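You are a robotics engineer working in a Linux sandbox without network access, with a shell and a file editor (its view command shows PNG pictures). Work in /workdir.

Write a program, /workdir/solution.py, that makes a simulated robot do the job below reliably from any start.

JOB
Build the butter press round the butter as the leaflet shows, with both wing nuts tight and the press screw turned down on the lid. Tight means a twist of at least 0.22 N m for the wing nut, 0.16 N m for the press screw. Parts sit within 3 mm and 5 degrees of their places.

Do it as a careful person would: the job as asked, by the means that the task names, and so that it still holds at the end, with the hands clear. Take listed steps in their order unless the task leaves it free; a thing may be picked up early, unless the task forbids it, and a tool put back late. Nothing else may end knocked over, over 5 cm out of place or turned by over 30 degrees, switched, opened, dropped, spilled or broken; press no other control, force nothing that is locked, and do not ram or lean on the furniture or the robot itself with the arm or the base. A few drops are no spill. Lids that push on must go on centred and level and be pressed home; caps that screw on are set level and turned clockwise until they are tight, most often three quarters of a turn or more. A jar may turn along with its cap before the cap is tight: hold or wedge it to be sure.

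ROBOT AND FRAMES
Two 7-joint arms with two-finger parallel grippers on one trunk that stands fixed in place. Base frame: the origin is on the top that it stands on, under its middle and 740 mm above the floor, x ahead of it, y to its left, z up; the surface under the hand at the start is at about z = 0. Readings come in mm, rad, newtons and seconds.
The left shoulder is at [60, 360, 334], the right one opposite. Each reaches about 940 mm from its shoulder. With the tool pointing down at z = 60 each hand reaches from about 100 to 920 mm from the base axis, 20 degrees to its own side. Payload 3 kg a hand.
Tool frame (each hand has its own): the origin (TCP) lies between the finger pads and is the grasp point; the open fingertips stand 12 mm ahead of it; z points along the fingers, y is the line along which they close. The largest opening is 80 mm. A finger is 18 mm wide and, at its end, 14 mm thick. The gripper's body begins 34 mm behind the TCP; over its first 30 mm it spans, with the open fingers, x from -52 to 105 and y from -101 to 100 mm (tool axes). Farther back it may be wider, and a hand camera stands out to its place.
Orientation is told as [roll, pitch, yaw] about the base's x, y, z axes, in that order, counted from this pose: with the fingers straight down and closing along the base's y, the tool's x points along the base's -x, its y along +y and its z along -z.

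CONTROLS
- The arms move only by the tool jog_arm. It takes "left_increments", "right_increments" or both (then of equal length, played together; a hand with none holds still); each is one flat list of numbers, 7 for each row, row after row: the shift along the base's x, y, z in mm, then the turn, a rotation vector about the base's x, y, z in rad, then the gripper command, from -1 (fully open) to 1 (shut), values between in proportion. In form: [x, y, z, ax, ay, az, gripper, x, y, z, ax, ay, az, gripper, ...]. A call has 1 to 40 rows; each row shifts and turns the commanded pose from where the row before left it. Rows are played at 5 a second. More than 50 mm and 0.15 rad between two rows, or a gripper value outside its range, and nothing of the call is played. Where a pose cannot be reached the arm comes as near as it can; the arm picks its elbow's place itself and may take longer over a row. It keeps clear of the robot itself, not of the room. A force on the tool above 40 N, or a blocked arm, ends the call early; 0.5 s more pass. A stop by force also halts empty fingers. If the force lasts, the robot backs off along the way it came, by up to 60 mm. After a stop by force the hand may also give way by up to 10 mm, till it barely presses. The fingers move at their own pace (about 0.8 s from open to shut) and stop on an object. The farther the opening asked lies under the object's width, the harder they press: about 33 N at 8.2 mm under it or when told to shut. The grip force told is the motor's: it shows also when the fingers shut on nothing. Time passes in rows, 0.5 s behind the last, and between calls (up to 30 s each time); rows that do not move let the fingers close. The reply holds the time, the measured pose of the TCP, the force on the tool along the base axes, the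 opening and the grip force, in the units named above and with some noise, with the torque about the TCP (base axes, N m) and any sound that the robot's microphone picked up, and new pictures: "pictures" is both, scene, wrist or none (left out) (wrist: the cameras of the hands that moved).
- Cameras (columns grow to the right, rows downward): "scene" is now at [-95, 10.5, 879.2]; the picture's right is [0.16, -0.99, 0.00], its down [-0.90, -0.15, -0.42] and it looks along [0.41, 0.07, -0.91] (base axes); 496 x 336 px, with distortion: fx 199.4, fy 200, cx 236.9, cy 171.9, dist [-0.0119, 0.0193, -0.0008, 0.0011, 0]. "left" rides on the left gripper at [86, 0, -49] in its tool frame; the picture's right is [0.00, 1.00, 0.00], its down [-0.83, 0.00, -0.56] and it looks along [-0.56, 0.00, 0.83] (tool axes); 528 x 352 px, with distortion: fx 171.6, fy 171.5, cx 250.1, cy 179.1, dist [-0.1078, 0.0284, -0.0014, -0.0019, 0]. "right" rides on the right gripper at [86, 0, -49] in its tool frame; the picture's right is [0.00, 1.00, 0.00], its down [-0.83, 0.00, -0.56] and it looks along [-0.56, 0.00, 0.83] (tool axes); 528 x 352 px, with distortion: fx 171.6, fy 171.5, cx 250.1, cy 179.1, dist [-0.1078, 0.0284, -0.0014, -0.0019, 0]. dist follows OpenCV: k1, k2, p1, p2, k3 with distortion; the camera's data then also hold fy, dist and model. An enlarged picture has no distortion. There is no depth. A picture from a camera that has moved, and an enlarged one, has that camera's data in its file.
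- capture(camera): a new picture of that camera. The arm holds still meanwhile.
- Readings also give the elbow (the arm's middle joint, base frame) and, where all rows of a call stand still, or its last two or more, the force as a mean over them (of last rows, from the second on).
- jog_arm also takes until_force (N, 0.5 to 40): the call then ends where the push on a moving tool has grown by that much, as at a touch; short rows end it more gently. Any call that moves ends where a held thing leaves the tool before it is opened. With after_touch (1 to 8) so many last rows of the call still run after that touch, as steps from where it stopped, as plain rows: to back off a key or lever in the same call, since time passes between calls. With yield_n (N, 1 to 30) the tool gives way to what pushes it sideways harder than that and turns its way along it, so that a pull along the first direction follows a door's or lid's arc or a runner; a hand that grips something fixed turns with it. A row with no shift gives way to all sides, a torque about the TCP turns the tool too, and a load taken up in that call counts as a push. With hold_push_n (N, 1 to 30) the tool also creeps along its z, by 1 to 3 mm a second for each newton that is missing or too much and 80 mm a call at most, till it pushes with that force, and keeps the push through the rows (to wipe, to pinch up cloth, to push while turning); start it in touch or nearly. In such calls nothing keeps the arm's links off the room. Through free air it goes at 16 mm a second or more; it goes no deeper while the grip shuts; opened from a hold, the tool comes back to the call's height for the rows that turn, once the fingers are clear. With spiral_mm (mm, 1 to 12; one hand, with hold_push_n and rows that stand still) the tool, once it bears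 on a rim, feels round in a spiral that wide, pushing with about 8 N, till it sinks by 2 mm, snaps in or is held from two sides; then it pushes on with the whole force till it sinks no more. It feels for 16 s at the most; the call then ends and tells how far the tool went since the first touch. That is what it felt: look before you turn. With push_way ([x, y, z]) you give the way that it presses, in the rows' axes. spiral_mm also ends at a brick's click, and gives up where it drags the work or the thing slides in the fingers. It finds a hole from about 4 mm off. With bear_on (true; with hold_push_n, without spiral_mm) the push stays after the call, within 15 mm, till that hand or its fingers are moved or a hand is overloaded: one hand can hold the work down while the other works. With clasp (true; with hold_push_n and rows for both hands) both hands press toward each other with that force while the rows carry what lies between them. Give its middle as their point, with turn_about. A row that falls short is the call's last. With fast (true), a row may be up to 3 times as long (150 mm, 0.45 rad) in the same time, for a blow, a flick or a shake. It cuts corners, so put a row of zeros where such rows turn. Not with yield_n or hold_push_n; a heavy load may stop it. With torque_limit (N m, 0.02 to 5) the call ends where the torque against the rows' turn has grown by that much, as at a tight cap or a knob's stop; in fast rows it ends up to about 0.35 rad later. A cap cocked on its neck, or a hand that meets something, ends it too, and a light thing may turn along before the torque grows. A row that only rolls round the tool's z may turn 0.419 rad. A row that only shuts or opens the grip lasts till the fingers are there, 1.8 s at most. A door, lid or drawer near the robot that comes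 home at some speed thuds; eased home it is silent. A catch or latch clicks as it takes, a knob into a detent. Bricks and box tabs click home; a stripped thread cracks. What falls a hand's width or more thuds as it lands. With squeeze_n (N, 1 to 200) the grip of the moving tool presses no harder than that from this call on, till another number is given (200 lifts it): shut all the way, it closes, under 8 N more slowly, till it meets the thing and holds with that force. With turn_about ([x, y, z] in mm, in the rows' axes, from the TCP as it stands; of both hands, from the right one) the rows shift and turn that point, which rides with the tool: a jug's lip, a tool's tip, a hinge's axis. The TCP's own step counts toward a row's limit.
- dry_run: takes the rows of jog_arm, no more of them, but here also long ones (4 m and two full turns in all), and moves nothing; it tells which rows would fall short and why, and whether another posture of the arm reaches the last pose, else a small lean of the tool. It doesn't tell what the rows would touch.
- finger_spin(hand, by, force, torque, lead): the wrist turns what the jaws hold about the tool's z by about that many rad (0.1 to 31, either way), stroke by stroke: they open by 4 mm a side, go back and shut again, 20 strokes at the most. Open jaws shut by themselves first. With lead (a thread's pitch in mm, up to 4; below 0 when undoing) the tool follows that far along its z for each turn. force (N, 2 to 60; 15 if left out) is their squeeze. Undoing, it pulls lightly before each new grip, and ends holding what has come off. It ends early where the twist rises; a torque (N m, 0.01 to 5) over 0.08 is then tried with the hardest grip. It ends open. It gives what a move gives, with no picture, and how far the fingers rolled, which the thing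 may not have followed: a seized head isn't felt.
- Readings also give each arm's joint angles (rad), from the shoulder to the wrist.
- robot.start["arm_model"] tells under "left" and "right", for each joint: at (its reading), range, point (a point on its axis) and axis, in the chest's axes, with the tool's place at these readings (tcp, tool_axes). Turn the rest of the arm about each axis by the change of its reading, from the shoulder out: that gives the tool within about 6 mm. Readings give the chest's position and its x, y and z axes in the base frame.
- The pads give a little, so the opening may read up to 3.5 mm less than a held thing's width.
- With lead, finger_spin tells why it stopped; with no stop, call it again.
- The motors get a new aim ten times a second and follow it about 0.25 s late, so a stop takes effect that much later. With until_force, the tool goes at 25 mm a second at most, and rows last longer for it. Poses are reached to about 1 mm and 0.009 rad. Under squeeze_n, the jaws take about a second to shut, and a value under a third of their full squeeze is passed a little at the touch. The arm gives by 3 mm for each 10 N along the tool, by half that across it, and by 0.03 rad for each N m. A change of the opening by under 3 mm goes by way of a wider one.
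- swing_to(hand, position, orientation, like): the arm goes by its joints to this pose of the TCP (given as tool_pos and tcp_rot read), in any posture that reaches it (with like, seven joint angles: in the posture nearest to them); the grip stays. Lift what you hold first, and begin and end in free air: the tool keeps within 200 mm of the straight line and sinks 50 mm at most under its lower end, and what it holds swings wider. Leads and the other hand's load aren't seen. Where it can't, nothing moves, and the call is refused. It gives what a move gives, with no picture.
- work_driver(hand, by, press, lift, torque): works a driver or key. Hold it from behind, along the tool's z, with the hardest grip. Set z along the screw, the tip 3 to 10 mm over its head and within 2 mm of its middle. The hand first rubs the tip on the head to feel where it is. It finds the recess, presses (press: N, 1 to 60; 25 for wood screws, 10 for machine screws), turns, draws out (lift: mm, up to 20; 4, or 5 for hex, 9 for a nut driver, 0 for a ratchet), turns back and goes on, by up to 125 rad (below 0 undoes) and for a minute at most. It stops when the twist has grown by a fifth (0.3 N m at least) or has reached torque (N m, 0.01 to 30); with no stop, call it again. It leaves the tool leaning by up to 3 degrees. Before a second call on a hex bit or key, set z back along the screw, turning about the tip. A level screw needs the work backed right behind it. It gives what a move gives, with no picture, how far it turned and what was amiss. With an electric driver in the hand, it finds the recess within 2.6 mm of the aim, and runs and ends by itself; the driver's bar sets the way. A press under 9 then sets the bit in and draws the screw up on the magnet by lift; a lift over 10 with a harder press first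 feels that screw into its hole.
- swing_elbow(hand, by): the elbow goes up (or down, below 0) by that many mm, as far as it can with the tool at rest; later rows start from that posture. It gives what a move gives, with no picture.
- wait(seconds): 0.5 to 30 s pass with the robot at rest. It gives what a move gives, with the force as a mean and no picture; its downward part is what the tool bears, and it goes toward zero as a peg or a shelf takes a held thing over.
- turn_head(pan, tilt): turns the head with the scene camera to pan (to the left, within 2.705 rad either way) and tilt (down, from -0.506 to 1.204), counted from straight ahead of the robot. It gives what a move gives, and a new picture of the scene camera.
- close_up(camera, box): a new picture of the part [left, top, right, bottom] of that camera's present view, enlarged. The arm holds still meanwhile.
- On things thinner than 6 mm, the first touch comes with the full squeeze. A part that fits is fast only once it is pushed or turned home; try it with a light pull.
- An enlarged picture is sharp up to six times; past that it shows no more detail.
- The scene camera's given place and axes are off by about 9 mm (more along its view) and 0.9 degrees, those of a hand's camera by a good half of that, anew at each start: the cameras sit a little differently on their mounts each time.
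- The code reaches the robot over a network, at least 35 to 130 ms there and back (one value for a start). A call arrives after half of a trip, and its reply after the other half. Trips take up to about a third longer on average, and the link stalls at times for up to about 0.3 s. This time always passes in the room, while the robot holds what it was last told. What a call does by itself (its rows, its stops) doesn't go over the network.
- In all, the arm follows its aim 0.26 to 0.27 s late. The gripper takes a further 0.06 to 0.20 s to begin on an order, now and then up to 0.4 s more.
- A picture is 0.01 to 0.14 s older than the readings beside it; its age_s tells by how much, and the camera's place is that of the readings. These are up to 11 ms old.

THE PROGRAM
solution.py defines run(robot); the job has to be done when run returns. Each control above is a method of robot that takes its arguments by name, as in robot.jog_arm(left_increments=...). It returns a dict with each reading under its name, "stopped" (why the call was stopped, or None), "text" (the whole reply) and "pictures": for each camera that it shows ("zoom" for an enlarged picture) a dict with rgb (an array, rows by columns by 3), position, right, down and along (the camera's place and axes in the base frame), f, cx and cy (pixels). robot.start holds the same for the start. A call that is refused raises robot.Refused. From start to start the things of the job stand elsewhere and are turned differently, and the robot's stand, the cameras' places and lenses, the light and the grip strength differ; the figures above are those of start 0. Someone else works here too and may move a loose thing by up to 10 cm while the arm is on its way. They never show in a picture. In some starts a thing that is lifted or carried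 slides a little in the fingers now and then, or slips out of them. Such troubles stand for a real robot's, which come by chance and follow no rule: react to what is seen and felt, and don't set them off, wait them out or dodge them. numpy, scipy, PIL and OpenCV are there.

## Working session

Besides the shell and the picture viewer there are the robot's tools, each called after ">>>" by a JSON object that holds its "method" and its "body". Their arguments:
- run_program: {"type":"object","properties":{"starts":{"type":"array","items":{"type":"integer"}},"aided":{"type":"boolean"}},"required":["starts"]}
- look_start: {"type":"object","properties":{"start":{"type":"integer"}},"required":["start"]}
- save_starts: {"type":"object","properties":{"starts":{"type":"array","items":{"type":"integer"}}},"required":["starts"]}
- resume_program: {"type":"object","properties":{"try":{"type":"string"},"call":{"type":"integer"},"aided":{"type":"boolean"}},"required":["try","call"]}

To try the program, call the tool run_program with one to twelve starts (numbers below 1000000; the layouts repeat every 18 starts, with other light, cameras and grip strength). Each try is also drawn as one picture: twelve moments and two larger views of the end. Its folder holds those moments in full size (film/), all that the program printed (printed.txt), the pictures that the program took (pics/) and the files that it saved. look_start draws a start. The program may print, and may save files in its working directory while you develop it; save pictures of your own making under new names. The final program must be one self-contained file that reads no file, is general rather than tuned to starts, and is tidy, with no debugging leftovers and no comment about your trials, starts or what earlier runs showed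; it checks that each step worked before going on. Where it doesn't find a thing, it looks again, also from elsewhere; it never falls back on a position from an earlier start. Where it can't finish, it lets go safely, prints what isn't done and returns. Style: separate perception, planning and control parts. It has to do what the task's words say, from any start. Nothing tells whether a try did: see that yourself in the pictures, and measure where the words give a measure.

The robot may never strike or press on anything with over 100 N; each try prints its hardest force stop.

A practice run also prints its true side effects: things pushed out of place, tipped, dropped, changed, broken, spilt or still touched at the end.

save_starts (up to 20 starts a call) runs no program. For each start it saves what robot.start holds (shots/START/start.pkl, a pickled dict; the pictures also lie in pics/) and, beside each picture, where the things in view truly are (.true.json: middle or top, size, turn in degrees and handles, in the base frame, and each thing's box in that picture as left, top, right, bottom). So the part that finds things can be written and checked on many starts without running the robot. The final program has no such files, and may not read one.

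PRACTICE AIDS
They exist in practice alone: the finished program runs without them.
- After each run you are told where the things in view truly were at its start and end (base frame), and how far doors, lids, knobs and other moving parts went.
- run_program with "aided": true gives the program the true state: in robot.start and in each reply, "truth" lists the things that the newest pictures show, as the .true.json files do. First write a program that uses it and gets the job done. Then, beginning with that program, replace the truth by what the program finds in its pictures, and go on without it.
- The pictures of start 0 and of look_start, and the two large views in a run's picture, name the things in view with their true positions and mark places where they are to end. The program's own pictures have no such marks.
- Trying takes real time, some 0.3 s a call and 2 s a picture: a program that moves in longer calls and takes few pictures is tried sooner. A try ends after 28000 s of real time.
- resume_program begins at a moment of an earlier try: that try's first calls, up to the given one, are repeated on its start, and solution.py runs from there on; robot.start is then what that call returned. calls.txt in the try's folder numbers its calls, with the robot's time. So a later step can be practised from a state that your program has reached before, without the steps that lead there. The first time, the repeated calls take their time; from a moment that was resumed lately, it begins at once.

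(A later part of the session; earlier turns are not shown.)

```bash
cd /workdir && cat src/c_perception.py
```

```text
# ======================================================================================
# Perception
# ======================================================================================

ON_TABLE = np.array([8, 8, 0, 0, 0, 0.15])      # how far a fit may shift and turn a standing thing


class View:
    """An undistorted picture; mount corrects the camera's stated pose."""

    def __init__(self, picture, mount, fingers=()):
        self.image = cv2.GaussianBlur(picture["rgb"].astype(np.float32), (0, 0), 0.8)
        self.focal = picture["f"]
        self.middle = np.array([picture["cx"], picture["cy"]]) - 0.5
        self.stated = shift(*picture["position"])
        axes = np.array([picture["right"], picture["down"], picture["along"]]).T
        self.stated[:3, :3] = Rotation.from_matrix(axes).as_matrix()
        self.mount, self.fingers = mount, list(fingers)

    @property
    def pose(self):
        return self.stated @ self.mount.pose

    @property
    def eye(self):
        return self.pose[:3, 3]

    def project(self, points):
        local = apply(inverse(self.pose), points)
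        return local[..., :2] / local[..., 2:].clip(min=1) * self.focal + self.middle

    def shows(self, points, scene=(), border=4):
        """Which points lie in the picture with nothing in front of them."""
        pixels = self.project(points)
        shown = ((pixels > border) & (pixels < np.array(self.image.shape[1::-1]) - 1 - border)).all(1)
        for things, shrink in (scene, 0.2), (self.fingers, -1.5):
            for thing in things:
                local = inverse(thing.pose)
                shown[shown] = ~thing.shape.blocks(apply(local, self.eye), apply(local, points[shown]), shrink)
        return shown

    def colours(self):
        """Redness, blueness and brightness of each pixel against the mat, which is the least red thing."""
        red, green, blue = np.log(self.image + 8).transpose(2, 0, 1)
        colours = np.dstack([red - green, blue - green, green])
        return colours - np.median(colours[red - green < np.percentile(red - green, 40)], axis=0)


def sample(image, pixels):
    pixels = (pixels if pixels.ndim > 2 else pixels[None]).astype(np.float32)
    return cv2.remap(image, pixels, None, cv2.INTER_LINEAR, borderMode=cv2.BORDER_REPLICATE)


def likeness(colours, colour):
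    return np.exp(-0.5 * (((colours - colour[0]) / colour[1]) ** 2).sum(-1)).astype(np.float32)


class EdgeMatch:
    """The visible edge points of a thing, and the edges that a view shows across each of them."""

    def __init__(self, view, thing, scene, reach):
        self.view, self.thing = view, thing
        points, tangents = thing.shape.edges_from(apply(inverse(thing.pose), view.eye))
        shown = view.shows(apply(thing.pose, points), [thing] + [other for other in scene if other is not thing])
        self.points, self.share = points[shown], shown.mean()
        self.pixels = view.project(apply(thing.pose, self.points))
        along = unit(view.project(apply(thing.pose, self.points + 0.1 * tangents[shown])) - self.pixels)
        self.normals = along[:, ::-1] * [1, -1]
        self.scale = view.focal / max(norm(thing.centre() - view.eye), 70)      # pixels to a mm
        self.blur = np.hypot(0.6, 0.3 * self.scale)
        if len(self.points):
            self._search(along, min(reach * self.scale, 40) + 3 * self.blur + 2)

    def _search(self, along, reach):
        steps = np.arange(-np.ceil(reach), np.ceil(reach) + 0.1, 0.5)
        across = self.pixels[:, None] + steps[:, None] * self.normals[:, None]
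        profile = np.mean([sample(self.view.image, across + k * along[:, None]) for k in (-2, 0, 2)], axis=0)
        slope = np.linalg.norm(profile[:, 2:] - profile[:, :-2], axis=2)
        before, peak, after = slope[:, :-2], slope[:, 1:-1], slope[:, 2:]
        contrast = (peak / (0.035 * profile[:, 2:-2].mean(2) + 2.5)) ** 2
        self.strengths = contrast / (1 + contrast) * ((peak > before) & (peak >= after))
        self.offsets = steps[2:-2] + 0.25 * (before - after) / np.minimum(before - 2 * peak + after, -1e-6)

    def errors(self, spread):
        """For each point the way to its likeliest edge, in pixels, and how well that edge agrees."""
        moved = self.view.project(apply(self.thing.pose, self.points)) - self.pixels
        gaps = self.offsets - (moved * self.normals).sum(1)[:, None]
        agreement = self.strengths * np.exp(-0.5 * (gaps / spread) ** 2)
        best = np.arange(len(gaps)), agreement.argmax(1)
        return gaps[best], agreement[best]

    def jacobian(self, frame):
        """How the points move across their edges when they are shifted and turned in a frame."""
        points, camera = apply(self.thing.pose, self.points), self.view.pose
        local = apply(inverse(camera), points)
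        depthwise = -(self.normals * local[:, :2]).sum(1) / local[:, 2]
        pull = np.c_[self.normals, depthwise] * (self.view.focal / local[:, 2:]) @ camera[:3, :3].T
        return np.c_[pull @ frame[:3, :3], np.cross(points - frame[:3, 3], pull) @ frame[:3, :3]]


def match_edges(views, things, scene, reach):
    matches = [EdgeMatch(view, thing, scene, reach) for view in views for thing in things]
    return [match for match in matches if len(match.points) >= 8]


def agreement(views, thing, scene):
    """How well the views show the thing's edges where its pose puts them, from 0 to 1."""
    matches = match_edges(views, [thing], scene, 0)
    return float(np.concatenate([m.errors(1.3 * m.blur)[1] for m in matches]).mean()) if matches else 0.0


def fit(views, things, loose, scene, reach=4.0, pivot=shift()):
    """Lays the things' edges on those in the views by changing the poses in loose.

    loose maps things and camera mounts to the shifts and turns that they are allowed about
    the pivot, a frame in their own axes. reach is how far, in mm, the edges may be off.
    """
    slots = {item: slice(6 * k, 6 * k + 6) for k, item in enumerate(loose)}
    stiffness = 1 / np.concatenate(list(loose.values())).clip(min=1e-6) ** 2
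    change = np.zeros(len(stiffness))
    for off in np.geomspace(reach, 0.2, 3 + int(reach > 3) + int(reach > 8)):
        matches = match_edges(views, things, scene, 1.5 * off)
        for narrowing in 0.9, 0.7, 0.5, 0.4:
            normal, pull = np.diag(stiffness), -stiffness * change
            for match in matches:
                spread = np.hypot(1.3 * match.blur, narrowing * off * match.scale)
                gaps, weights = match.errors(spread)
                rows = np.zeros((len(gaps), len(change)))
                if match.thing in slots:
                    rows[:, slots[match.thing]] = match.jacobian(match.thing.pose @ pivot)
                if match.view.mount in slots:
                    rows[:, slots[match.view.mount]] = -match.jacobian(match.view.pose @ pivot)
                weighted = rows.T * weights / (2 * spread) ** 2
                normal, pull = normal + weighted @ rows, pull + weighted @ gaps
            step = np.linalg.solve(normal, pull)
            change += step
            for item, slot in slots.items():
                item.pose = item.pose @ pivot @ advance(shift(), step[slot]) @ inverse(pivot)


class PlanView:
    """A view redrawn as seen from straight above, one map for each height, to search things in."""

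    CELL, DIRECTIONS = 2.0, 12
    REGION = (0, 740), (-620, 700)

    def __init__(self, view):
        self.view, self.colours, self.maps = view, view.colours(), {}
        cells = np.stack(np.meshgrid(*(np.arange(*ends, 10.0) for ends in self.REGION), [0.0]), -1).reshape(-1, 3)
        cells = cells[view.shows(cells), :2]
        axes = [np.arange(low, high, self.CELL) for low, high in zip(cells.min(0) - 10, cells.max(0) + 10)]
        self.grid = np.stack(np.meshgrid(*axes, indexing="ij"), -1)
        self.free = None
        self.claim([])

    def claim(self, things, margin=-1.5):
        """Leaves only those pixels free that neither the fingers nor these things cover."""
        self.free = np.pad(np.ones(np.subtract(self.colours.shape[:2], 4), np.float32), 2)
        for thing in things + self.view.fingers:
            for low, high in thing.shape.hull_boxes():
                corners = apply(thing.pose, list(itertools.product(*zip(low - margin, high + margin))))
                cv2.fillConvexPoly(self.free, cv2.convexHull(self.view.project(corners).round().astype(np.int32)), 0)

    def redraw(self, image, height):
        return sample(image, self.view.project(np.dstack([self.grid, np.full(self.grid.shape[:2], height)])))

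    def colour_map(self, colour, height):
        return self.redraw(likeness(self.colours, colour) * self.free, height)

    def edge_maps(self, height):
        """For each direction, how surely an edge that runs that way passes through each cell."""
        if height not in self.maps:
            image = self.redraw(np.log(self.view.image + 20), height)
            x, y = (cv2.Sobel(image, cv2.CV_32F, *order) / 8 for order in ((0, 1), (1, 0)))
            xx, xy, yy = (x * x).sum(2), (x * y).sum(2), (y * y).sum(2)
            ways = np.linspace(0, 2 * np.pi, self.DIRECTIONS, endpoint=False, dtype=np.float32)[:, None, None]
            along = (xx + yy) / 2 + (xx - yy) / 2 * np.cos(ways) + xy * np.sin(ways)
            self.maps[height] = (xx + yy - along) / (xx + yy + 5 * along + 0.04 ** 2)
        return self.maps[height]

    def gather(self, maps, layers, cells, points):
        """For each cell the mean over points, counted from that cell, each read from its layer of maps."""
        strides = [maps.shape[2], 1]
        offsets = layers * maps[0].size + np.round(points[:, :2] / self.CELL).astype(int) @ strides
        return maps.take(offsets[:, None] + cells @ strides, mode="clip").mean(0)

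    def guesses(self, kind, count):
        """The likeliest poses of a standing thing of this kind, by its upper edges and its colours."""
        shape = kind.shape
        upper = (np.abs(shape.tangents[:, 2]) < 0.8) & ~shape.blocks(1e5 * UP, shape.points)
        upper &= shape.points[:, 2] > min(height for *_, height in kind.patches) - 3
        chosen = np.flatnonzero(upper)[::max(1, upper.sum() // 50)]
        points, slants = shape.points[chosen], np.arctan2(shape.tangents[chosen, 1], shape.tangents[chosen, 0])
        heights, levels = np.unique(kind.foot + 2 * np.round(points[:, 2] / 2), return_inverse=True)
        edges = np.concatenate([self.edge_maps(height) for height in heights])
        tints = np.array([self.colour_map(colour, kind.foot + height) for colour, *_, height in kind.patches])
        spots = np.array([(x, y, k) for k, (_, xs, ys, _) in enumerate(kind.patches) for x in xs for y in ys])
        cells = np.argwhere(cv2.blur(tints.max(0), (15, 15)) > 0.04)
        best, best_yaw = np.zeros((2, *self.grid.shape[:2]), np.float32)
        steps = int(kind.period * np.hypot(*points[:, :2].T).max() / 3.5) + 1
        for yaw in np.linspace(0, min(kind.period, np.pi), steps, endpoint=False):
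            tint = self.gather(tints, spots[:, 2], cells, apply(turn(z=yaw), spots))
            likely = cells[tint > 0.15]
            ways = np.round((slants + yaw) / np.pi * self.DIRECTIONS).astype(int) % self.DIRECTIONS
            score = self.gather(edges, levels * self.DIRECTIONS + ways, likely, apply(turn(z=yaw), points))
            score *= tint[tint > 0.15] ** 0.4
            better = score > best[tuple(likely.T)]
            best[tuple(likely[better].T)], best_yaw[tuple(likely[better].T)] = score[better], yaw
        peaks = map(tuple, np.argwhere((best == cv2.dilate(best, np.ones((7, 7)))) & (best > 0.2)))
        peaks = sorted(peaks, key=lambda cell: -best[cell])[:count]
        return [shift(*self.grid[cell], kind.foot) @ turn(z=best_yaw[cell]) for cell in peaks]

    def tint(self, thing):
        """How well the thing's spots have their colours, from 0 to 1."""
        values = []
        for colour, xs, ys, height in thing.kind.patches:
            pixels = self.view.project(apply(thing.pose, list(itertools.product(xs, ys, [height]))))
            values.append(np.mean(likeness(sample(self.colours, pixels), colour) * sample(self.free, pixels)))
        return float(np.prod(values) ** (1 / len(values)))

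    def outlines(self, mask, least):
        """The table points of each patch of a mask that has at least so many square mm."""
        count, labels = cv2.connectedComponents(cv2.morphologyEx(mask.astype(np.uint8), cv2.MORPH_OPEN, np.ones((2, 2))))
        patches = (self.grid[labels == label] for label in range(1, count))
        return [patch for patch in patches if len(patch) * self.CELL ** 2 > least]

    def leaflets(self):
        """The white sheets that lean away from the robot, found by their edges on the table."""
        found = []
        for patch in self.outlines(self.colour_map(WHITE, 0) > 0.25, 2000):
            ys, first = np.unique(patch[:, 1], return_index=True)
            xs = patch[first, 0]
            slants = np.linspace(-0.4, 0.4, 81)
            gaps = xs - slants[:, None] * ys
            fronts = np.percentile(gaps, 25, axis=1)
            on_edge = np.abs(gaps - fronts[:, None]) < 3
            k = on_edge.sum(1).argmax()
            low, high = ys[on_edge[k]][[0, -1]]
            if on_edge[k].sum() * self.CELL > 130 and xs.min() > 300:
                middle = (low + high) / 2
                pose = shift(fronts[k] + slants[k] * middle - 3, middle) @ turn(z=-slants[k]) @ turn(y=LEAFLET_LEAN)
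                found.append(Thing("leaflet", Shape().solid((0, 60), span((high - low) / 2 + 2), (0, 300)), pose))
        return found

    def clutter(self, known):
        """Whatever is neither mat nor a known thing, as boxes to keep clear of."""
        self.claim(known, margin=8)
        redness, blueness, brightness = self.colours.transpose(2, 0, 1)
        foreign = redness + 0.15 * brightness.clip(-0.3, 0.5) > 0.14
        found = []
        for patch in self.outlines(self.redraw(foreign * self.free, 0) > 0.5, 500):
            middle, size, degrees = cv2.minAreaRect(patch.astype(np.float32))
            shape = Shape().solid(span(size[0] / 2), span(size[1] / 2), (0, CLUTTER_HEIGHT))
            found.append(Thing("clutter", shape, shift(*middle) @ turn(z=np.radians(degrees))))
        return found


def settle(views, thing, scene, reach=4.0):
    """Fits a standing thing, both ways round if they differ, and tells how well it agrees."""
    trials = [thing.at(thing.pose @ turn(z=yaw)) for yaw in ([0, np.pi] if thing.kind.period > np.pi else [0])]
    others = [other for other in scene if other is not thing]
    for trial in trials:
        fit(views, [trial], {trial: ON_TABLE * [1, 1, 1, 1, 1, trial.kind.period > 0]}, others, reach)
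    scores = [agreement(views, trial, others) for trial in trials]
    thing.pose = trials[int(np.argmax(scores))].pose
    return max(scores)


def overlaps(thing, scene):
    """Whether the thing's middle lies within another part of the kit, other than its holder."""
    for other in scene:
        if other.kind and other.name != thing.kind.holder:
            middle, corners = apply(inverse(other.pose), thing.centre()), other.shape.corners()
            if (middle > corners.min(0) - 3).all() and (middle < corners.max(0) + 3).all():
                return True
    return False


def rate(plan, thing, scene):
    """Fits the thing to a plan's view, and tells how surely it stands there."""
    shown = plan.view.shows(apply(thing.pose, thing.shape.points)).mean()
    if shown < 0.6 or plan.tint(thing) < 0.05:
        return 0.0
    return settle([plan.view], thing, scene) * plan.tint(thing) ** 0.3 * shown


def still_there(plans, thing, scene):
    others = [other for other in scene if other is not thing and other.kind]
    trials = [(plan, thing.at(thing.pose)) for plan in plans]
    score, trial = max(((rate(plan, trial, others), trial) for plan, trial in trials), key=lambda pair: pair[0])
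    note('  still', score, trial)  # DEBUG
    thing.pose = trial.pose
    return score > 0.5


def detect(plans, name, scene, least=0.45):
    """A thing of this kind that is not in the scene yet, or None. Its holder is searched first."""
    kind = KINDS[name]
    holders = [thing for thing in scene if thing.name == kind.holder]
    sockets = [holder.pose @ turn(z=yaw) @ shift(*socket, kind.foot)
               for holder in holders for yaw in (0, np.pi) for socket in kind.sockets]
    for plan in plans:
        plan.claim([thing for thing in scene if thing not in holders])
    for anywhere, least in (False, 0.3), (True, least):
        rated = []
        for plan in plans:
            for pose in plan.guesses(kind, 3) if anywhere else sockets:
                thing = Thing(name, kind.shape, pose, kind)
                rated.append((rate(plan, thing, scene), thing))
        rated = [(score, thing) for score, thing in rated if not overlaps(thing, scene)]
        score, thing = max(rated, key=lambda pair: pair[0], default=(0, None))
        note('detect', name, anywhere, sorted([r[0] for r in rated])[::-1][:4])  # DEBUG
        if score > least:
            return thing
    return None
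```

```bash
cd /workdir && cat src/d_planning.py
```

```text
# ======================================================================================
# Planning
# ======================================================================================

READY_HEIGHT = 330.0    # an empty hand swings from place to place at this height
LOOK_HEIGHT = 70.0      # the hand looks at a part from this far above its grasp
HOVER_HEIGHT = 9.0      # and at the seat with the part this far above all that it could touch
RELEASE_GAP = 7.0       # how much wider than a part the fingers open to let it go
EASY, FAIR, DESPERATE = 6, 12, 25       # costs of plans
ROW = 40.0, 0.13        # the longest shift and turn of one row
WORK_AREA = (100, 600), (-420, 540)     # where parts may be set down
MOULD = Shape().solid(span(80), span(50), (TOP, RIM + 20))
TRUNK = Thing("trunk", Shape().cylinder(0, 0, 40, (0, 900))
              .cylinder(60, 360, 52, (0, 420)).cylinder(60, -360, 52, (0, 420)))
ARM_FEET = Thing("feet", Shape().solid((-100, 140), (260, 460), (0, 60)).solid((-100, 140), (-460, -260), (0, 60)))


@dataclass(eq=False)
class Grip:
    """A way to hold a part, or to press on it with the fingertips in order to slide it."""
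    width: float            # its thickness between the pads
    floor: float            # the height on it down to which the fingertips may reach
    depth: float            # how far it must rise from where it stands, and the fingers over it
    headings: tuple         # of the hand; at zero the fingers close along the part's y
    offsets: tuple = (0,)
    tilts: tuple = (0,)
    gap: float = 16         # how much wider than the part the fingers open to take it
    squeeze: float = 200
    slides: bool = False

    @property
    def opening(self):
        return self.width + self.gap

    def grasps(self):
        """Tool poses in the part's frame, each with a cost that favours the upright and central ones."""
        for yaw, offset, tilt in itertools.product(self.headings, self.offsets, self.tilts):
            height = self.floor + 12 * np.cos(tilt) + 9.5 * np.sin(tilt)
            yield abs(offset - 8 * tilt) / 12 + 3 * tilt, turn(z=yaw) @ shift(offset, 0, height) @ turn(y=tilt) @ DOWN

    def upright_grasps(self):
        cheapest = min(cost for cost, _ in self.grasps())
        return [grasp for cost, grasp in self.grasps() if cost < cheapest + 0.01][:4]


@dataclass(eq=False)
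class Step:
    """One step of the leaflet: where its parts go on the board, and how they are handled."""
    name: str
    seats: list
    entry: float            # how far over its seat the part comes clear
    grip: Grip
    aside: tuple = None     # the grips for moving it to a handier spot first
    push: float = 12
    lead_in: float = None   # how far over its seat it meets what guides it, if that is less than entry
    thread: float = 0       # how far over its seat a threaded part comes to rest when it is set on
    torque: float = 0       # and what it is tightened to

    def __post_init__(self):
        self.lead_in = self.lead_in or self.entry
        self.aside = (self.grip,) if self.aside is None else self.aside

    def goals(self, press, seats):
        """The poses in which the part fills one of the seats."""
        period = np.pi / 4 if self.thread else KINDS[self.name].period
        return [press.pose @ seat @ turn(z=yaw) for seat in seats for yaw in np.arange(0, 6.2, period)]


ALONG, ACROSS, AROUND = (0, np.pi), span(np.pi / 2), tuple(np.arange(12) * np.pi / 6)
TILTS = 0, 0.15, 0.3, 0.45, 0.6, 0.75
BAR_GRIP = Grip(34, 8.5, 18, ALONG, range(-75, 76, 15), (0, 0.25, 0.5), gap=11)
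STEPS = {step.name: step for step in [
    Step("plate", [shift(z=TOP - 6)], 6, Grip(53, 8.5, 15, ALONG, (-20, -10, 0, 10, 20), TILTS[:5]), push=8,
         aside=(Grip(0, 18, 12, tuple(np.arange(24) * np.pi / 12), (0, 12), TILTS + (0.85,), slides=True),)),
    Step("butter", [shift(z=TOP + 12)], 2, Grip(48, 14, 30, ALONG, (-20, -10, 0, 10), TILTS[:5], squeeze=14),
         aside=(Grip(48, 14, 30, ALONG, (-10, 0, 10, 20, 30), TILTS + (0.85,), squeeze=14),), push=3),
    Step("side", [shift(0, -34.5, TOP - 10), shift(0, 34.5, TOP - 10) @ turn(z=np.pi)], 64,
         Grip(14, 64.5, 18, ALONG, (0,), TILTS[:4]), lead_in=10),
    Step("end", [shift(x, 0, TOP) for x in span(56.5)], 64, Grip(13, 54.5, 22, ACROSS, (0, 5, 10, 15, 20), TILTS[2:5])),
    Step("clamp", [shift(x, 0, RIM - 29) for x in span(70.5)], 29,
         Grip(13, 29.8, 12, ACROSS, (15, 20, 25, 30, 35), TILTS[:5]),
         aside=(Grip(13, 28, 14, ACROSS, (-20, 0, 20), TILTS),)),
    Step("lid", [shift(z=RIM - 12)], 14, Grip(24, 16, 22, AROUND, (0,), TILTS[:4]), push=6,
         aside=(Grip(24, 16, 22, AROUND, (0,), TILTS),)),
    Step("crossbar", [shift(z=SHOULDER)], 32, BAR_GRIP, aside=(Grip(30, 20, 12, ACROSS, slides=True), BAR_GRIP)),
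    Step("nut", [shift(x, 0, SHOULDER + 20) for x in span(POST)], 12, Grip(17, 1.5, 25, ALONG),
         aside=(Grip(17, 1.5, 25, ALONG, (0,), TILTS + (0.85,)), Grip(41, 4, 22, ACROSS, (0,), TILTS + (0.85,))),
         push=4, thread=7.5, torque=0.36),
    Step("screw", [shift(z=RIM + 22)], 36, Grip(40.5, 53, 22, AROUND[::3]), aside=(), push=4, thread=20, torque=0.27),
]}


def raised(pose, height):
    return shift(z=height) @ pose


def camera_over(target, distance, yaw, pitch, camera):
    """The tool pose from which a hand's camera, whose pose in the tool is given, looks at a point."""
    pose = turn(z=yaw) @ turn(y=pitch) @ DOWN
    return shift(*(target - apply(pose @ camera, [0, 0, distance]))) @ pose


def hand_heading(tool):
    return float(np.arctan2(-tool[0, 1], tool[1, 1]))


def path(start, end, extra_turns=0, row=ROW, eased=True):
    """Row by row from one tool pose to another; the heading changes the short way, plus whole turns."""
    spin = wrap(hand_heading(end) - hand_heading(start)) + 2 * np.pi * extra_turns
    tip = rotation_vector(inverse(turn(z=spin) @ start) @ end)
    way = end[:3, 3] - start[:3, 3]
    length = max(norm(way) / row[0], (np.hypot(spin, norm(tip)) + abs(tip[2])) / row[1], 1e-3)
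    shares = np.linspace(0, 1, int(np.ceil(length * (1.57 if eased else 1))) + 1)[1:]
    poses = []
    for share in (1 - np.cos(np.pi * shares)) / 2 if eased else shares:
        poses.append(turn(z=share * spin) @ start @ turn(*share * tip))
        poses[-1][:3, 3] = start[:3, 3] + share * way
    return poses


def stroke(start, axis, angle, drop=0.0, row=0.13):
    """Row by row a turn about an upright axis through a point, sinking evenly by drop."""
    shares = np.linspace(0, 1, int(np.ceil(abs(angle) / row)) + 1)[1:]
    return [shift(*axis) @ shift(z=-share * drop) @ turn(z=share * angle) @ shift(*-axis) @ start for share in shares]


class Obstacles:
    """Things as oriented boxes, to measure how far something keeps from them."""

    def __init__(self, things):
        self.kit = [thing for thing in things if thing is not TRUNK]
        boxes = [thing.shape.hull_boxes() for thing in things]
        self.centres = np.vstack([apply(thing.pose, box.mean(1)) for thing, box in zip(things, boxes)])
        self.halves = np.vstack([(box[:, 1] - box[:, 0]) / 2 for box in boxes])
        self.axes = np.vstack([[thing.pose[:3, :3].T] * len(box) for thing, box in zip(things, boxes)])

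    def clearance(self, shape, pose):
        """A lower bound on the gap, by separating axes; below zero they overlap."""
        boxes, own = shape.hull_boxes(), pose[:3, :3].T
        crossed = np.cross(own[None, :, None], self.axes[:, None]).reshape(-1, 9, 3)
        ways = unit(np.concatenate([np.broadcast_to(own, self.axes.shape), self.axes, crossed], axis=1))
        apart = np.abs(ways @ apply(pose, boxes.mean(1)).T - ways @ self.centres[:, :, None])
        apart -= np.abs(ways @ own.T) @ (boxes[:, 1] - boxes[:, 0]).T / 2
        apart -= np.abs(ways @ self.axes.transpose(0, 2, 1)) @ self.halves[:, :, None]
        return float(np.where(np.abs(ways).sum(2, keepdims=True) > 0.5, apart, -np.inf).max(1).min())


def is_clear(poses, loads, obstacles, gap=14):
    """loads are the shapes that move with the tool, each with its pose in the tool's frame."""
    return all(obstacles.clearance(shape, pose @ place) > gap for pose in poses for shape, place in loads)


@dataclass
class Route:
    """Tool poses row by row, the joint angles at their end, and the least room that the joints had."""
    poses: list
    joints: np.ndarray
    room: float = np.inf


class Arm:
    """The kinematics of one arm."""

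    ROOM = 0.1          # how far, in rad, moves should keep from the joints' ends
    STRETCHED = 0.55    # joint 4 when the arm is as good as straight
    WRIST = 210, 88     # from the TCP back to the last link, and from there across to the wrist
    FOLDED = 240        # the wrist keeps this far from the shoulder where it has the choice

    def __init__(self, model, chest):
        self.zero, self.limits = np.array(model["at"]), np.array(model["range"], float)
        self.limits[3, 0] = self.STRETCHED
        self.points, self.axes = np.array(model["point"]) + chest, unit(np.array(model["axis"]))
        self.tool = shift(*np.add(model["tcp"], chest))
        self.tool[:3, :3] = Rotation.from_matrix(np.transpose(model["tool_axes"])).as_matrix()
        self.descents = {}

    def chain(self, joints):
        """The tool's pose, and a point and the direction of each joint's axis."""
        links = np.tile(np.eye(4), (7, 1, 1))
        links[:, :3, :3] = Rotation.from_rotvec(self.axes * (joints - self.zero)[:, None]).as_matrix()
        links[:, :3, 3] = self.points - np.einsum("kij,kj->ki", links[:, :3, :3], self.points)
        links = np.array(list(itertools.accumulate(links, np.matmul)))
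        points = np.einsum("kij,kj->ki", links[:, :3, :3], self.points) + links[:, :3, 3]
        return links[-1] @ self.tool, points, np.einsum("kij,kj->ki", links[:, :3, :3], self.axes)

    def forward(self, joints):
        """The tool's pose, and its Jacobian."""
        pose, points, axes = self.chain(joints)
        return pose, np.hstack([np.cross(axes, pose[:3, 3] - points), axes]).T

    def forearm(self, joints):
        """The pose at the wrist whose y is the axis of joint 6 and whose z points along the forearm."""
        _, points, axes = self.chain(joints)
        pose, along = shift(*points[5]), axes[4] * np.sign(axes[4] @ (points[5] - points[3]))
        pose[:3, :3] = np.transpose([np.cross(axes[5], along), axes[5], along])
        return pose

    def follow(self, route, poses):
        """The route carried on through these poses with the least joint motion; joints rest at their ends."""
        joints, room, weights = route.joints, route.room, np.array([1, 1, 1, 300, 300, 300])
        for target in poses + poses[-1:]:
            pose, jacobian = self.forward(joints)
            jacobian, error = jacobian * weights[:, None], difference(pose, target) * weights
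            step, free = np.zeros(7), np.ones(7, bool)
            for _ in range(2):
                part = jacobian * free
                wish = joints + step + part.T @ np.linalg.solve(part @ part.T + 25 * np.eye(6), error - jacobian @ step)
                step, free = wish.clip(*self.limits.T) - joints, wish == wish.clip(*self.limits.T)
                if free.all():
                    break
            joints = joints + step
            room = min(room, (np.abs(self.limits.T - joints).min(0) * [1, 1, 1, 2, 1, 1, 0.6]).min())
            if norm(error - jacobian @ step) > 3 or np.abs(step).max() > 0.6:
                return Route(route.poses + poses, joints, -1)
        return Route(route.poses + poses, joints, room)

    def posture(self, pose):
        """A route that consists of this pose alone, reached with the elbow straight up."""
        way = pose[:3, 3] - self.points[0]
        joints = np.array([self.axes[0, 2] * np.arctan2(way[1], way[0]), 0, 0, 1.9, 0, 1.2, 0])
        spin = np.sign(self.axes[6, 2]) * (hand_heading(pose) - hand_heading(self.forward(joints)[0]))
        joints[6] = self.limits[6].mean() + wrap(spin - self.limits[6].mean())
        route = self.follow(Route([], joints), path(self.forward(joints)[0], pose, row=(70, 0.3), eased=False))
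        return Route([pose], route.joints, route.room)

    def fold(self, pose):
        """How far the wrist is from the shoulder."""
        way = apply(inverse(pose), self.points[0]) + [0, 0, self.WRIST[0]]
        return np.hypot(way[2], np.hypot(*way[:2]) - self.WRIST[1])

    def outward(self, pose, least=FOLDED):
        """The pose moved away from the shoulder, if need be, till the arm need not fold too much."""
        for _ in range(8):
            lack = least - self.fold(pose)
            if lack < 0.3:
                break
            pose = shift(*lack * unit((pose[:3, 3] - self.points[0]) * [1, 1, 0])) @ pose
        return pose

    def leg(self, start, end, extra_turns=0):
        """A path that bends round the shoulder where the straight one would come too near it."""
        least, poses = min(self.FOLDED, self.fold(start), self.fold(end)), [start]
        for pose in path(start, end, extra_turns):
            bent = self.outward(pose, least)
            too_far = norm(bent[:3, 3] - poses[-1][:3, 3]) > ROW[0] + 5
            poses += path(poses[-1], bent, eased=False) if too_far else [bent]
        return poses[1:]

    def through(self, route, waypoints):
        """The route carried on through waypoints, turning whichever way round the wrist can."""
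        for end in waypoints:
            start = route.poses[-1]
            if route.room < 0 or np.allclose(start, end, atol=1e-4):
                continue
            options = [self.follow(route, self.leg(start, end))]
            wrist = options[0].joints[6] - self.limits[6].mean()
            if abs(wrist) > np.ptp(self.limits[6]) / 2 - 3 * self.ROOM:
                options.append(self.follow(route, self.leg(start, end, -np.sign(wrist * self.axes[6, 2]))))
            route = max(options, key=lambda option: option.room)
        return route

    def over(self, pose, height):
        return self.outward(raised(pose, height - pose[2, 3]))

    def ready(self, pose):
        """High above a pose, but well in front of the trunk and the shoulders."""
        return self.over(shift(max(380 - pose[0, 3], 0)) @ pose, READY_HEIGHT)

    def way_down(self, pose, depth):
        """Waypoints from the ready pose: above all things, where the hand looks, and plumb down to the pose."""
        look = self.outward(raised(pose, max(LOOK_HEIGHT, depth)))
        return [self.over(pose, max(look[2, 3], 210)), look, raised(pose, depth), pose]

    def leeway(self, pose, depth):
        """A quick test: by how much the pose is neither too near the shoulder nor too far from it."""
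        return min(735 - self.fold(pose), self.fold(raised(pose, depth)) - 195)

    def descent(self, pose, depth):
        key = (pose.round(3) + 0).tobytes(), depth
        if key not in self.descents:
            self.descents[key] = (self.through(self.posture(self.ready(pose)), self.way_down(pose, depth))
                                  if self.leeway(pose, depth) > 0 else Route([pose], self.zero, -1))
        return self.descents[key]

    def reluctance(self, pose):
        """A cost that leaves each side of the table to its own arm, and keeps the hand from the other's foot."""
        outline = apply(pose, HAND_OUTLINE)[:, :2]
        gap = np.linalg.norm(outline - self.points[0, :2] * [1, -1], axis=1).min()
        return -pose[1, 3] / self.points[0, 1] + (max(160 - gap, 0) / 15) ** 2

    def transit(self, route, end, loads, obstacles):
        """The route carried on to a pose: up, across at a clear height, and down. Also its waypoints."""
        start = route.poses[-1]
        lowest = max(start[2, 3], end[2, 3])
        for by_middle in False, True:
            levels = (level for level in np.arange(lowest, max(lowest, 340) + 1, 20)
                      if is_clear(self.crossing(start, end, level, by_middle, row=(50, 0.6)), loads, obstacles))
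            for level in itertools.islice(levels, 3):
                over = self.crossing(start, end, level, by_middle, row=(np.inf, np.inf))
                climb = self.through(route, over[:1])
                across = self.through(climb, over[1:])
                whole = self.through(across, [end])
                stretches = ((whole.poses[len(route.poses):len(climb.poses)], 1),
                             (whole.poses[len(climb.poses):len(across.poses):2], 10),
                             (whole.poses[len(across.poses):], 1))
                if whole.room >= 0 and all(is_clear(poses, loads, obstacles, gap) for poses, gap in stretches):
                    return whole, over + [end]
        return None, []

    def crossing(self, start, end, level, by_middle, row):
        """Poses on a level way from above one pose to above another; the hand may turn over the table's middle."""
        over = [self.over(start, level), self.over(end, level)]
        if by_middle:
            over[1:1] = [shift(400, 0, level) @ shift(*-pose[:3, 3]) @ pose for pose in over]
        return over[:1] + [pose for a, b in zip(over, over[1:]) for pose in path(a, b, row=row, eased=False)]


@dataclass(eq=False)
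class Plan:
    """Which hand takes which part how, and to which pose."""
    cost: float
    hand: "Hand"
    part: Thing
    grip: Grip
    grasp: np.ndarray       # the tool in the part's frame
    goal: np.ndarray        # the part in the base frame
    step: Step = None       # None if the part only goes aside
    route: Route = None     # from the ready pose to the goal
    held: np.ndarray = None     # once it is taken: the part in the tool's frame
    origin: np.ndarray = None   # and where it stood

    @property
    def hover(self):
        """How far over its goal the part is brought."""
        return HOVER_HEIGHT + (self.step.entry if self.step else 0)

    def slide(self):
        """Row by row the fingertips draw the part to its goal, while the hand comes halfway upright."""
        tilt, edge = lean(self.grasp), shift(*FINGER_EDGE)
        poses = path(self.part.pose, self.goal, row=(5, 0.05), eased=False)
        return [pose @ self.grasp @ edge @ turn(y=-share * tilt / 2) @ inverse(edge)
                for pose, share in zip(poses, np.linspace(0, 1, len(poses)))]

    def loads(self, held):
        return [(hand_shape(self.grip.width), shift()), (self.part.shape, held)]


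def crowding(tool, opening, obstacles):
    """What it costs that the hand comes near other things in this pose."""
    body = obstacles.clearance(HAND_BODY, tool)
    fingers = obstacles.clearance(finger_shape(opening), tool) if body > 2.5 else 0
    return np.inf if fingers < 0.3 else (max(13 - body, 0) / 4) ** 2 + max(1.5 - fingers, 0) / 2


def plan_route(plan, obstacles):
    """The whole way of a plan from the ready pose to the part's goal, or None."""
    arm, grip, pick, place = plan.hand.arm, plan.grip, plan.part.pose @ plan.grasp, plan.goal @ plan.grasp
    route, empty = arm.descent(pick, grip.depth), [(hand_shape(grip.opening), shift())]
    if route.room < 0:
        return None
    if grip.slides:
        way = plan.slide()[::-3][::-1]
        if not (is_clear(way[::-1], empty, obstacles, gap=6) and
                is_clear(path(plan.part.pose, plan.goal, row=(10, 0.1)), [(plan.part.shape, shift())], obstacles, gap=2)):
            return None
        whole = arm.follow(route, way)
    else:
        arrival = arm.descent(place, plan.hover)
        if arrival.room >= 0 and plan.step and plan.step.thread:
            arrival = arm.follow(arrival, stroke(place, plan.goal[:3, 3], -np.pi - 0.3, row=0.4))
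        if arrival.room < 0:
            return None
        whole = arm.through(route, [raised(pick, grip.depth)])
        whole = arm.transit(whole, raised(place, plan.hover), plan.loads(inverse(plan.grasp)), obstacles)[0]
        whole = whole and arm.through(whole, [place])
    if not whole or whole.room < 0 or not is_clear(route.poses[::2], empty, obstacles, gap=-0.5):
        return None
    forearms = [arm.forearm(route.joints), arm.forearm(whole.joints)]
    return whole if is_clear(forearms, [(FOREARM, shift())], Obstacles(obstacles.kit), gap=4) else None


def plan_moves(grip, parts, goals, hands, scene, step=None, dearest=25):
    """Ways to bring one of the parts to one of the goals, which come with costs; the best first.

    The costly tests are put off till a plan is the cheapest one left.
    """
    def rate_goal(plan):
        tool = plan.slide()[-1] if grip.slides else plan.goal @ plan.grasp
        return crowding(tool, grip.width + RELEASE_GAP, obstacles[plan.part])

    def rate_route(plan):
        plan.route = plan_route(plan, obstacles[plan.part])
        if not plan.route:
            return np.inf
        return 4 * max(1 - plan.route.room / Arm.ROOM, 0) + max(len(plan.route.poses) - 70, 0) / 40

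    queue, obstacles = [], {part: Obstacles([thing for thing in scene if thing is not part]) for part in parts}
    for part, hand, (cost, grasp) in itertools.product(parts, hands, grip.grasps()):
        pick = part.pose @ grasp
        if hand.arm.leeway(pick, grip.depth) > 0:
            cost += hand.arm.reluctance(pick) + crowding(pick, grip.opening, obstacles[part])
            for extra, goal in goals if cost < dearest else []:
                total = cost + extra + abs(wrap(heading(goal) - heading(part.pose))) / 6
                plan = Plan(total, hand, part, grip, grasp, goal, step)
                queue.append((total, len(queue), plan, [rate_route, rate_goal]))
    heapq.heapify(queue)
    while queue and queue[0][0] < dearest:
        _, number, plan, tests = heapq.heappop(queue)
        if tests:
            plan.cost += tests.pop()(plan)
            heapq.heappush(queue, (plan.cost, number, plan, tests))
        else:
            yield plan


def plan_fittings(step, parts, goals, hands, scene, dearest):
    return plan_moves(step.grip, parts, [(0, goal) for goal in goals], hands, scene, step, dearest)


def awkwardness(grip, pose, hands, obstacles):
    """A quick estimate of what it costs to take a part that stands in this pose with an upright hand."""
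    costs = []
    for grasp in grip.upright_grasps:
        tool = pose @ grasp
        cost = min(hand.arm.reluctance(tool) + (max(70 - hand.arm.leeway(tool, grip.depth), 0) / 20) ** 2 for hand in hands)
        costs.append(cost + crowding(tool, grip.opening + 2, obstacles) if cost < FAIR else np.inf)
    return min(costs)


def handy_spots(step, part, hands, scene, slid, count=60):
    """Poses on the table, each with a cost, where the part stands free and is easier to take."""
    obstacles, spots = Obstacles(scene), []
    (x, y), (low, high) = part.pose[:2, 3], np.array(WORK_AREA).T
    if slid:
        places = itertools.product(x + np.arange(-30, 31) * 4, y + np.arange(-7, 8) * 20, [0])
    else:
        places = itertools.product(*(np.arange(*ends, 24) for ends in WORK_AREA), np.array([0, -1, 1, -4, 4, -8, 8]) * 0.2)
    for *place, yaw in places:
        pose = shift(*place) @ turn(z=heading(part.pose) + yaw)
        corners = apply(pose, part.shape.corners())[:, :2]
        if (corners > low).all() and (corners < high).all() and norm(np.subtract(place, (x, y))) < 420:
            gap = obstacles.clearance(part.shape, pose)
            if gap > 3:
                cost = awkwardness(step.grip, pose, hands, obstacles) + max(20 - gap, 0) / 8
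                spots.append((cost + norm(np.subtract(place, (x, y))) / 80, pose))
    chosen, dearest = [], min(awkwardness(step.grip, part.pose, hands, obstacles) + 2, FAIR)
    for cost, pose in sorted(spots, key=lambda pair: pair[0]):
        if cost < dearest and len(chosen) < count and all(norm((pose - other) @ [40, 0, 0, 1]) > 25 for _, other in chosen):
            chosen.append((cost, pose))
    return chosen


def plan_detours(step, part, goals, hands, scene, later=()):
    """Ways to move a part aside to where a hand can take it on to a goal, also with the later things about.

    A part that must not touch the table is set down askew on its seat instead.
    """
    future, plans, served = [thing for thing in scene if thing is not part] + list(later), [], {}
    for slid, grips in itertools.groupby(step.aside, key=lambda grip: grip.slides):
        spots = ([(abs(yaw) + abs(x) / 25, goal @ shift(x) @ turn(z=yaw)) for goal in goals
                  for x in (-25, 0, 25) for yaw in (-0.8, -0.55, 0, 0.55, 0.8)] if step.name == "butter"
                 else handy_spots(step, part, hands, future, slid))
        plans += [plan_moves(grip, [part], spots, hands, scene, dearest=DESPERATE) for grip in grips]
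    for plan in heapq.merge(*plans, key=lambda plan: plan.cost):
        if id(plan.goal) not in served:
            moved = part.at(plan.goal)
            served[id(plan.goal)] = next(plan_fittings(step, [moved], goals, hands, future + [moved], FAIR), None)
        if served[id(plan.goal)]:
            yield plan
```

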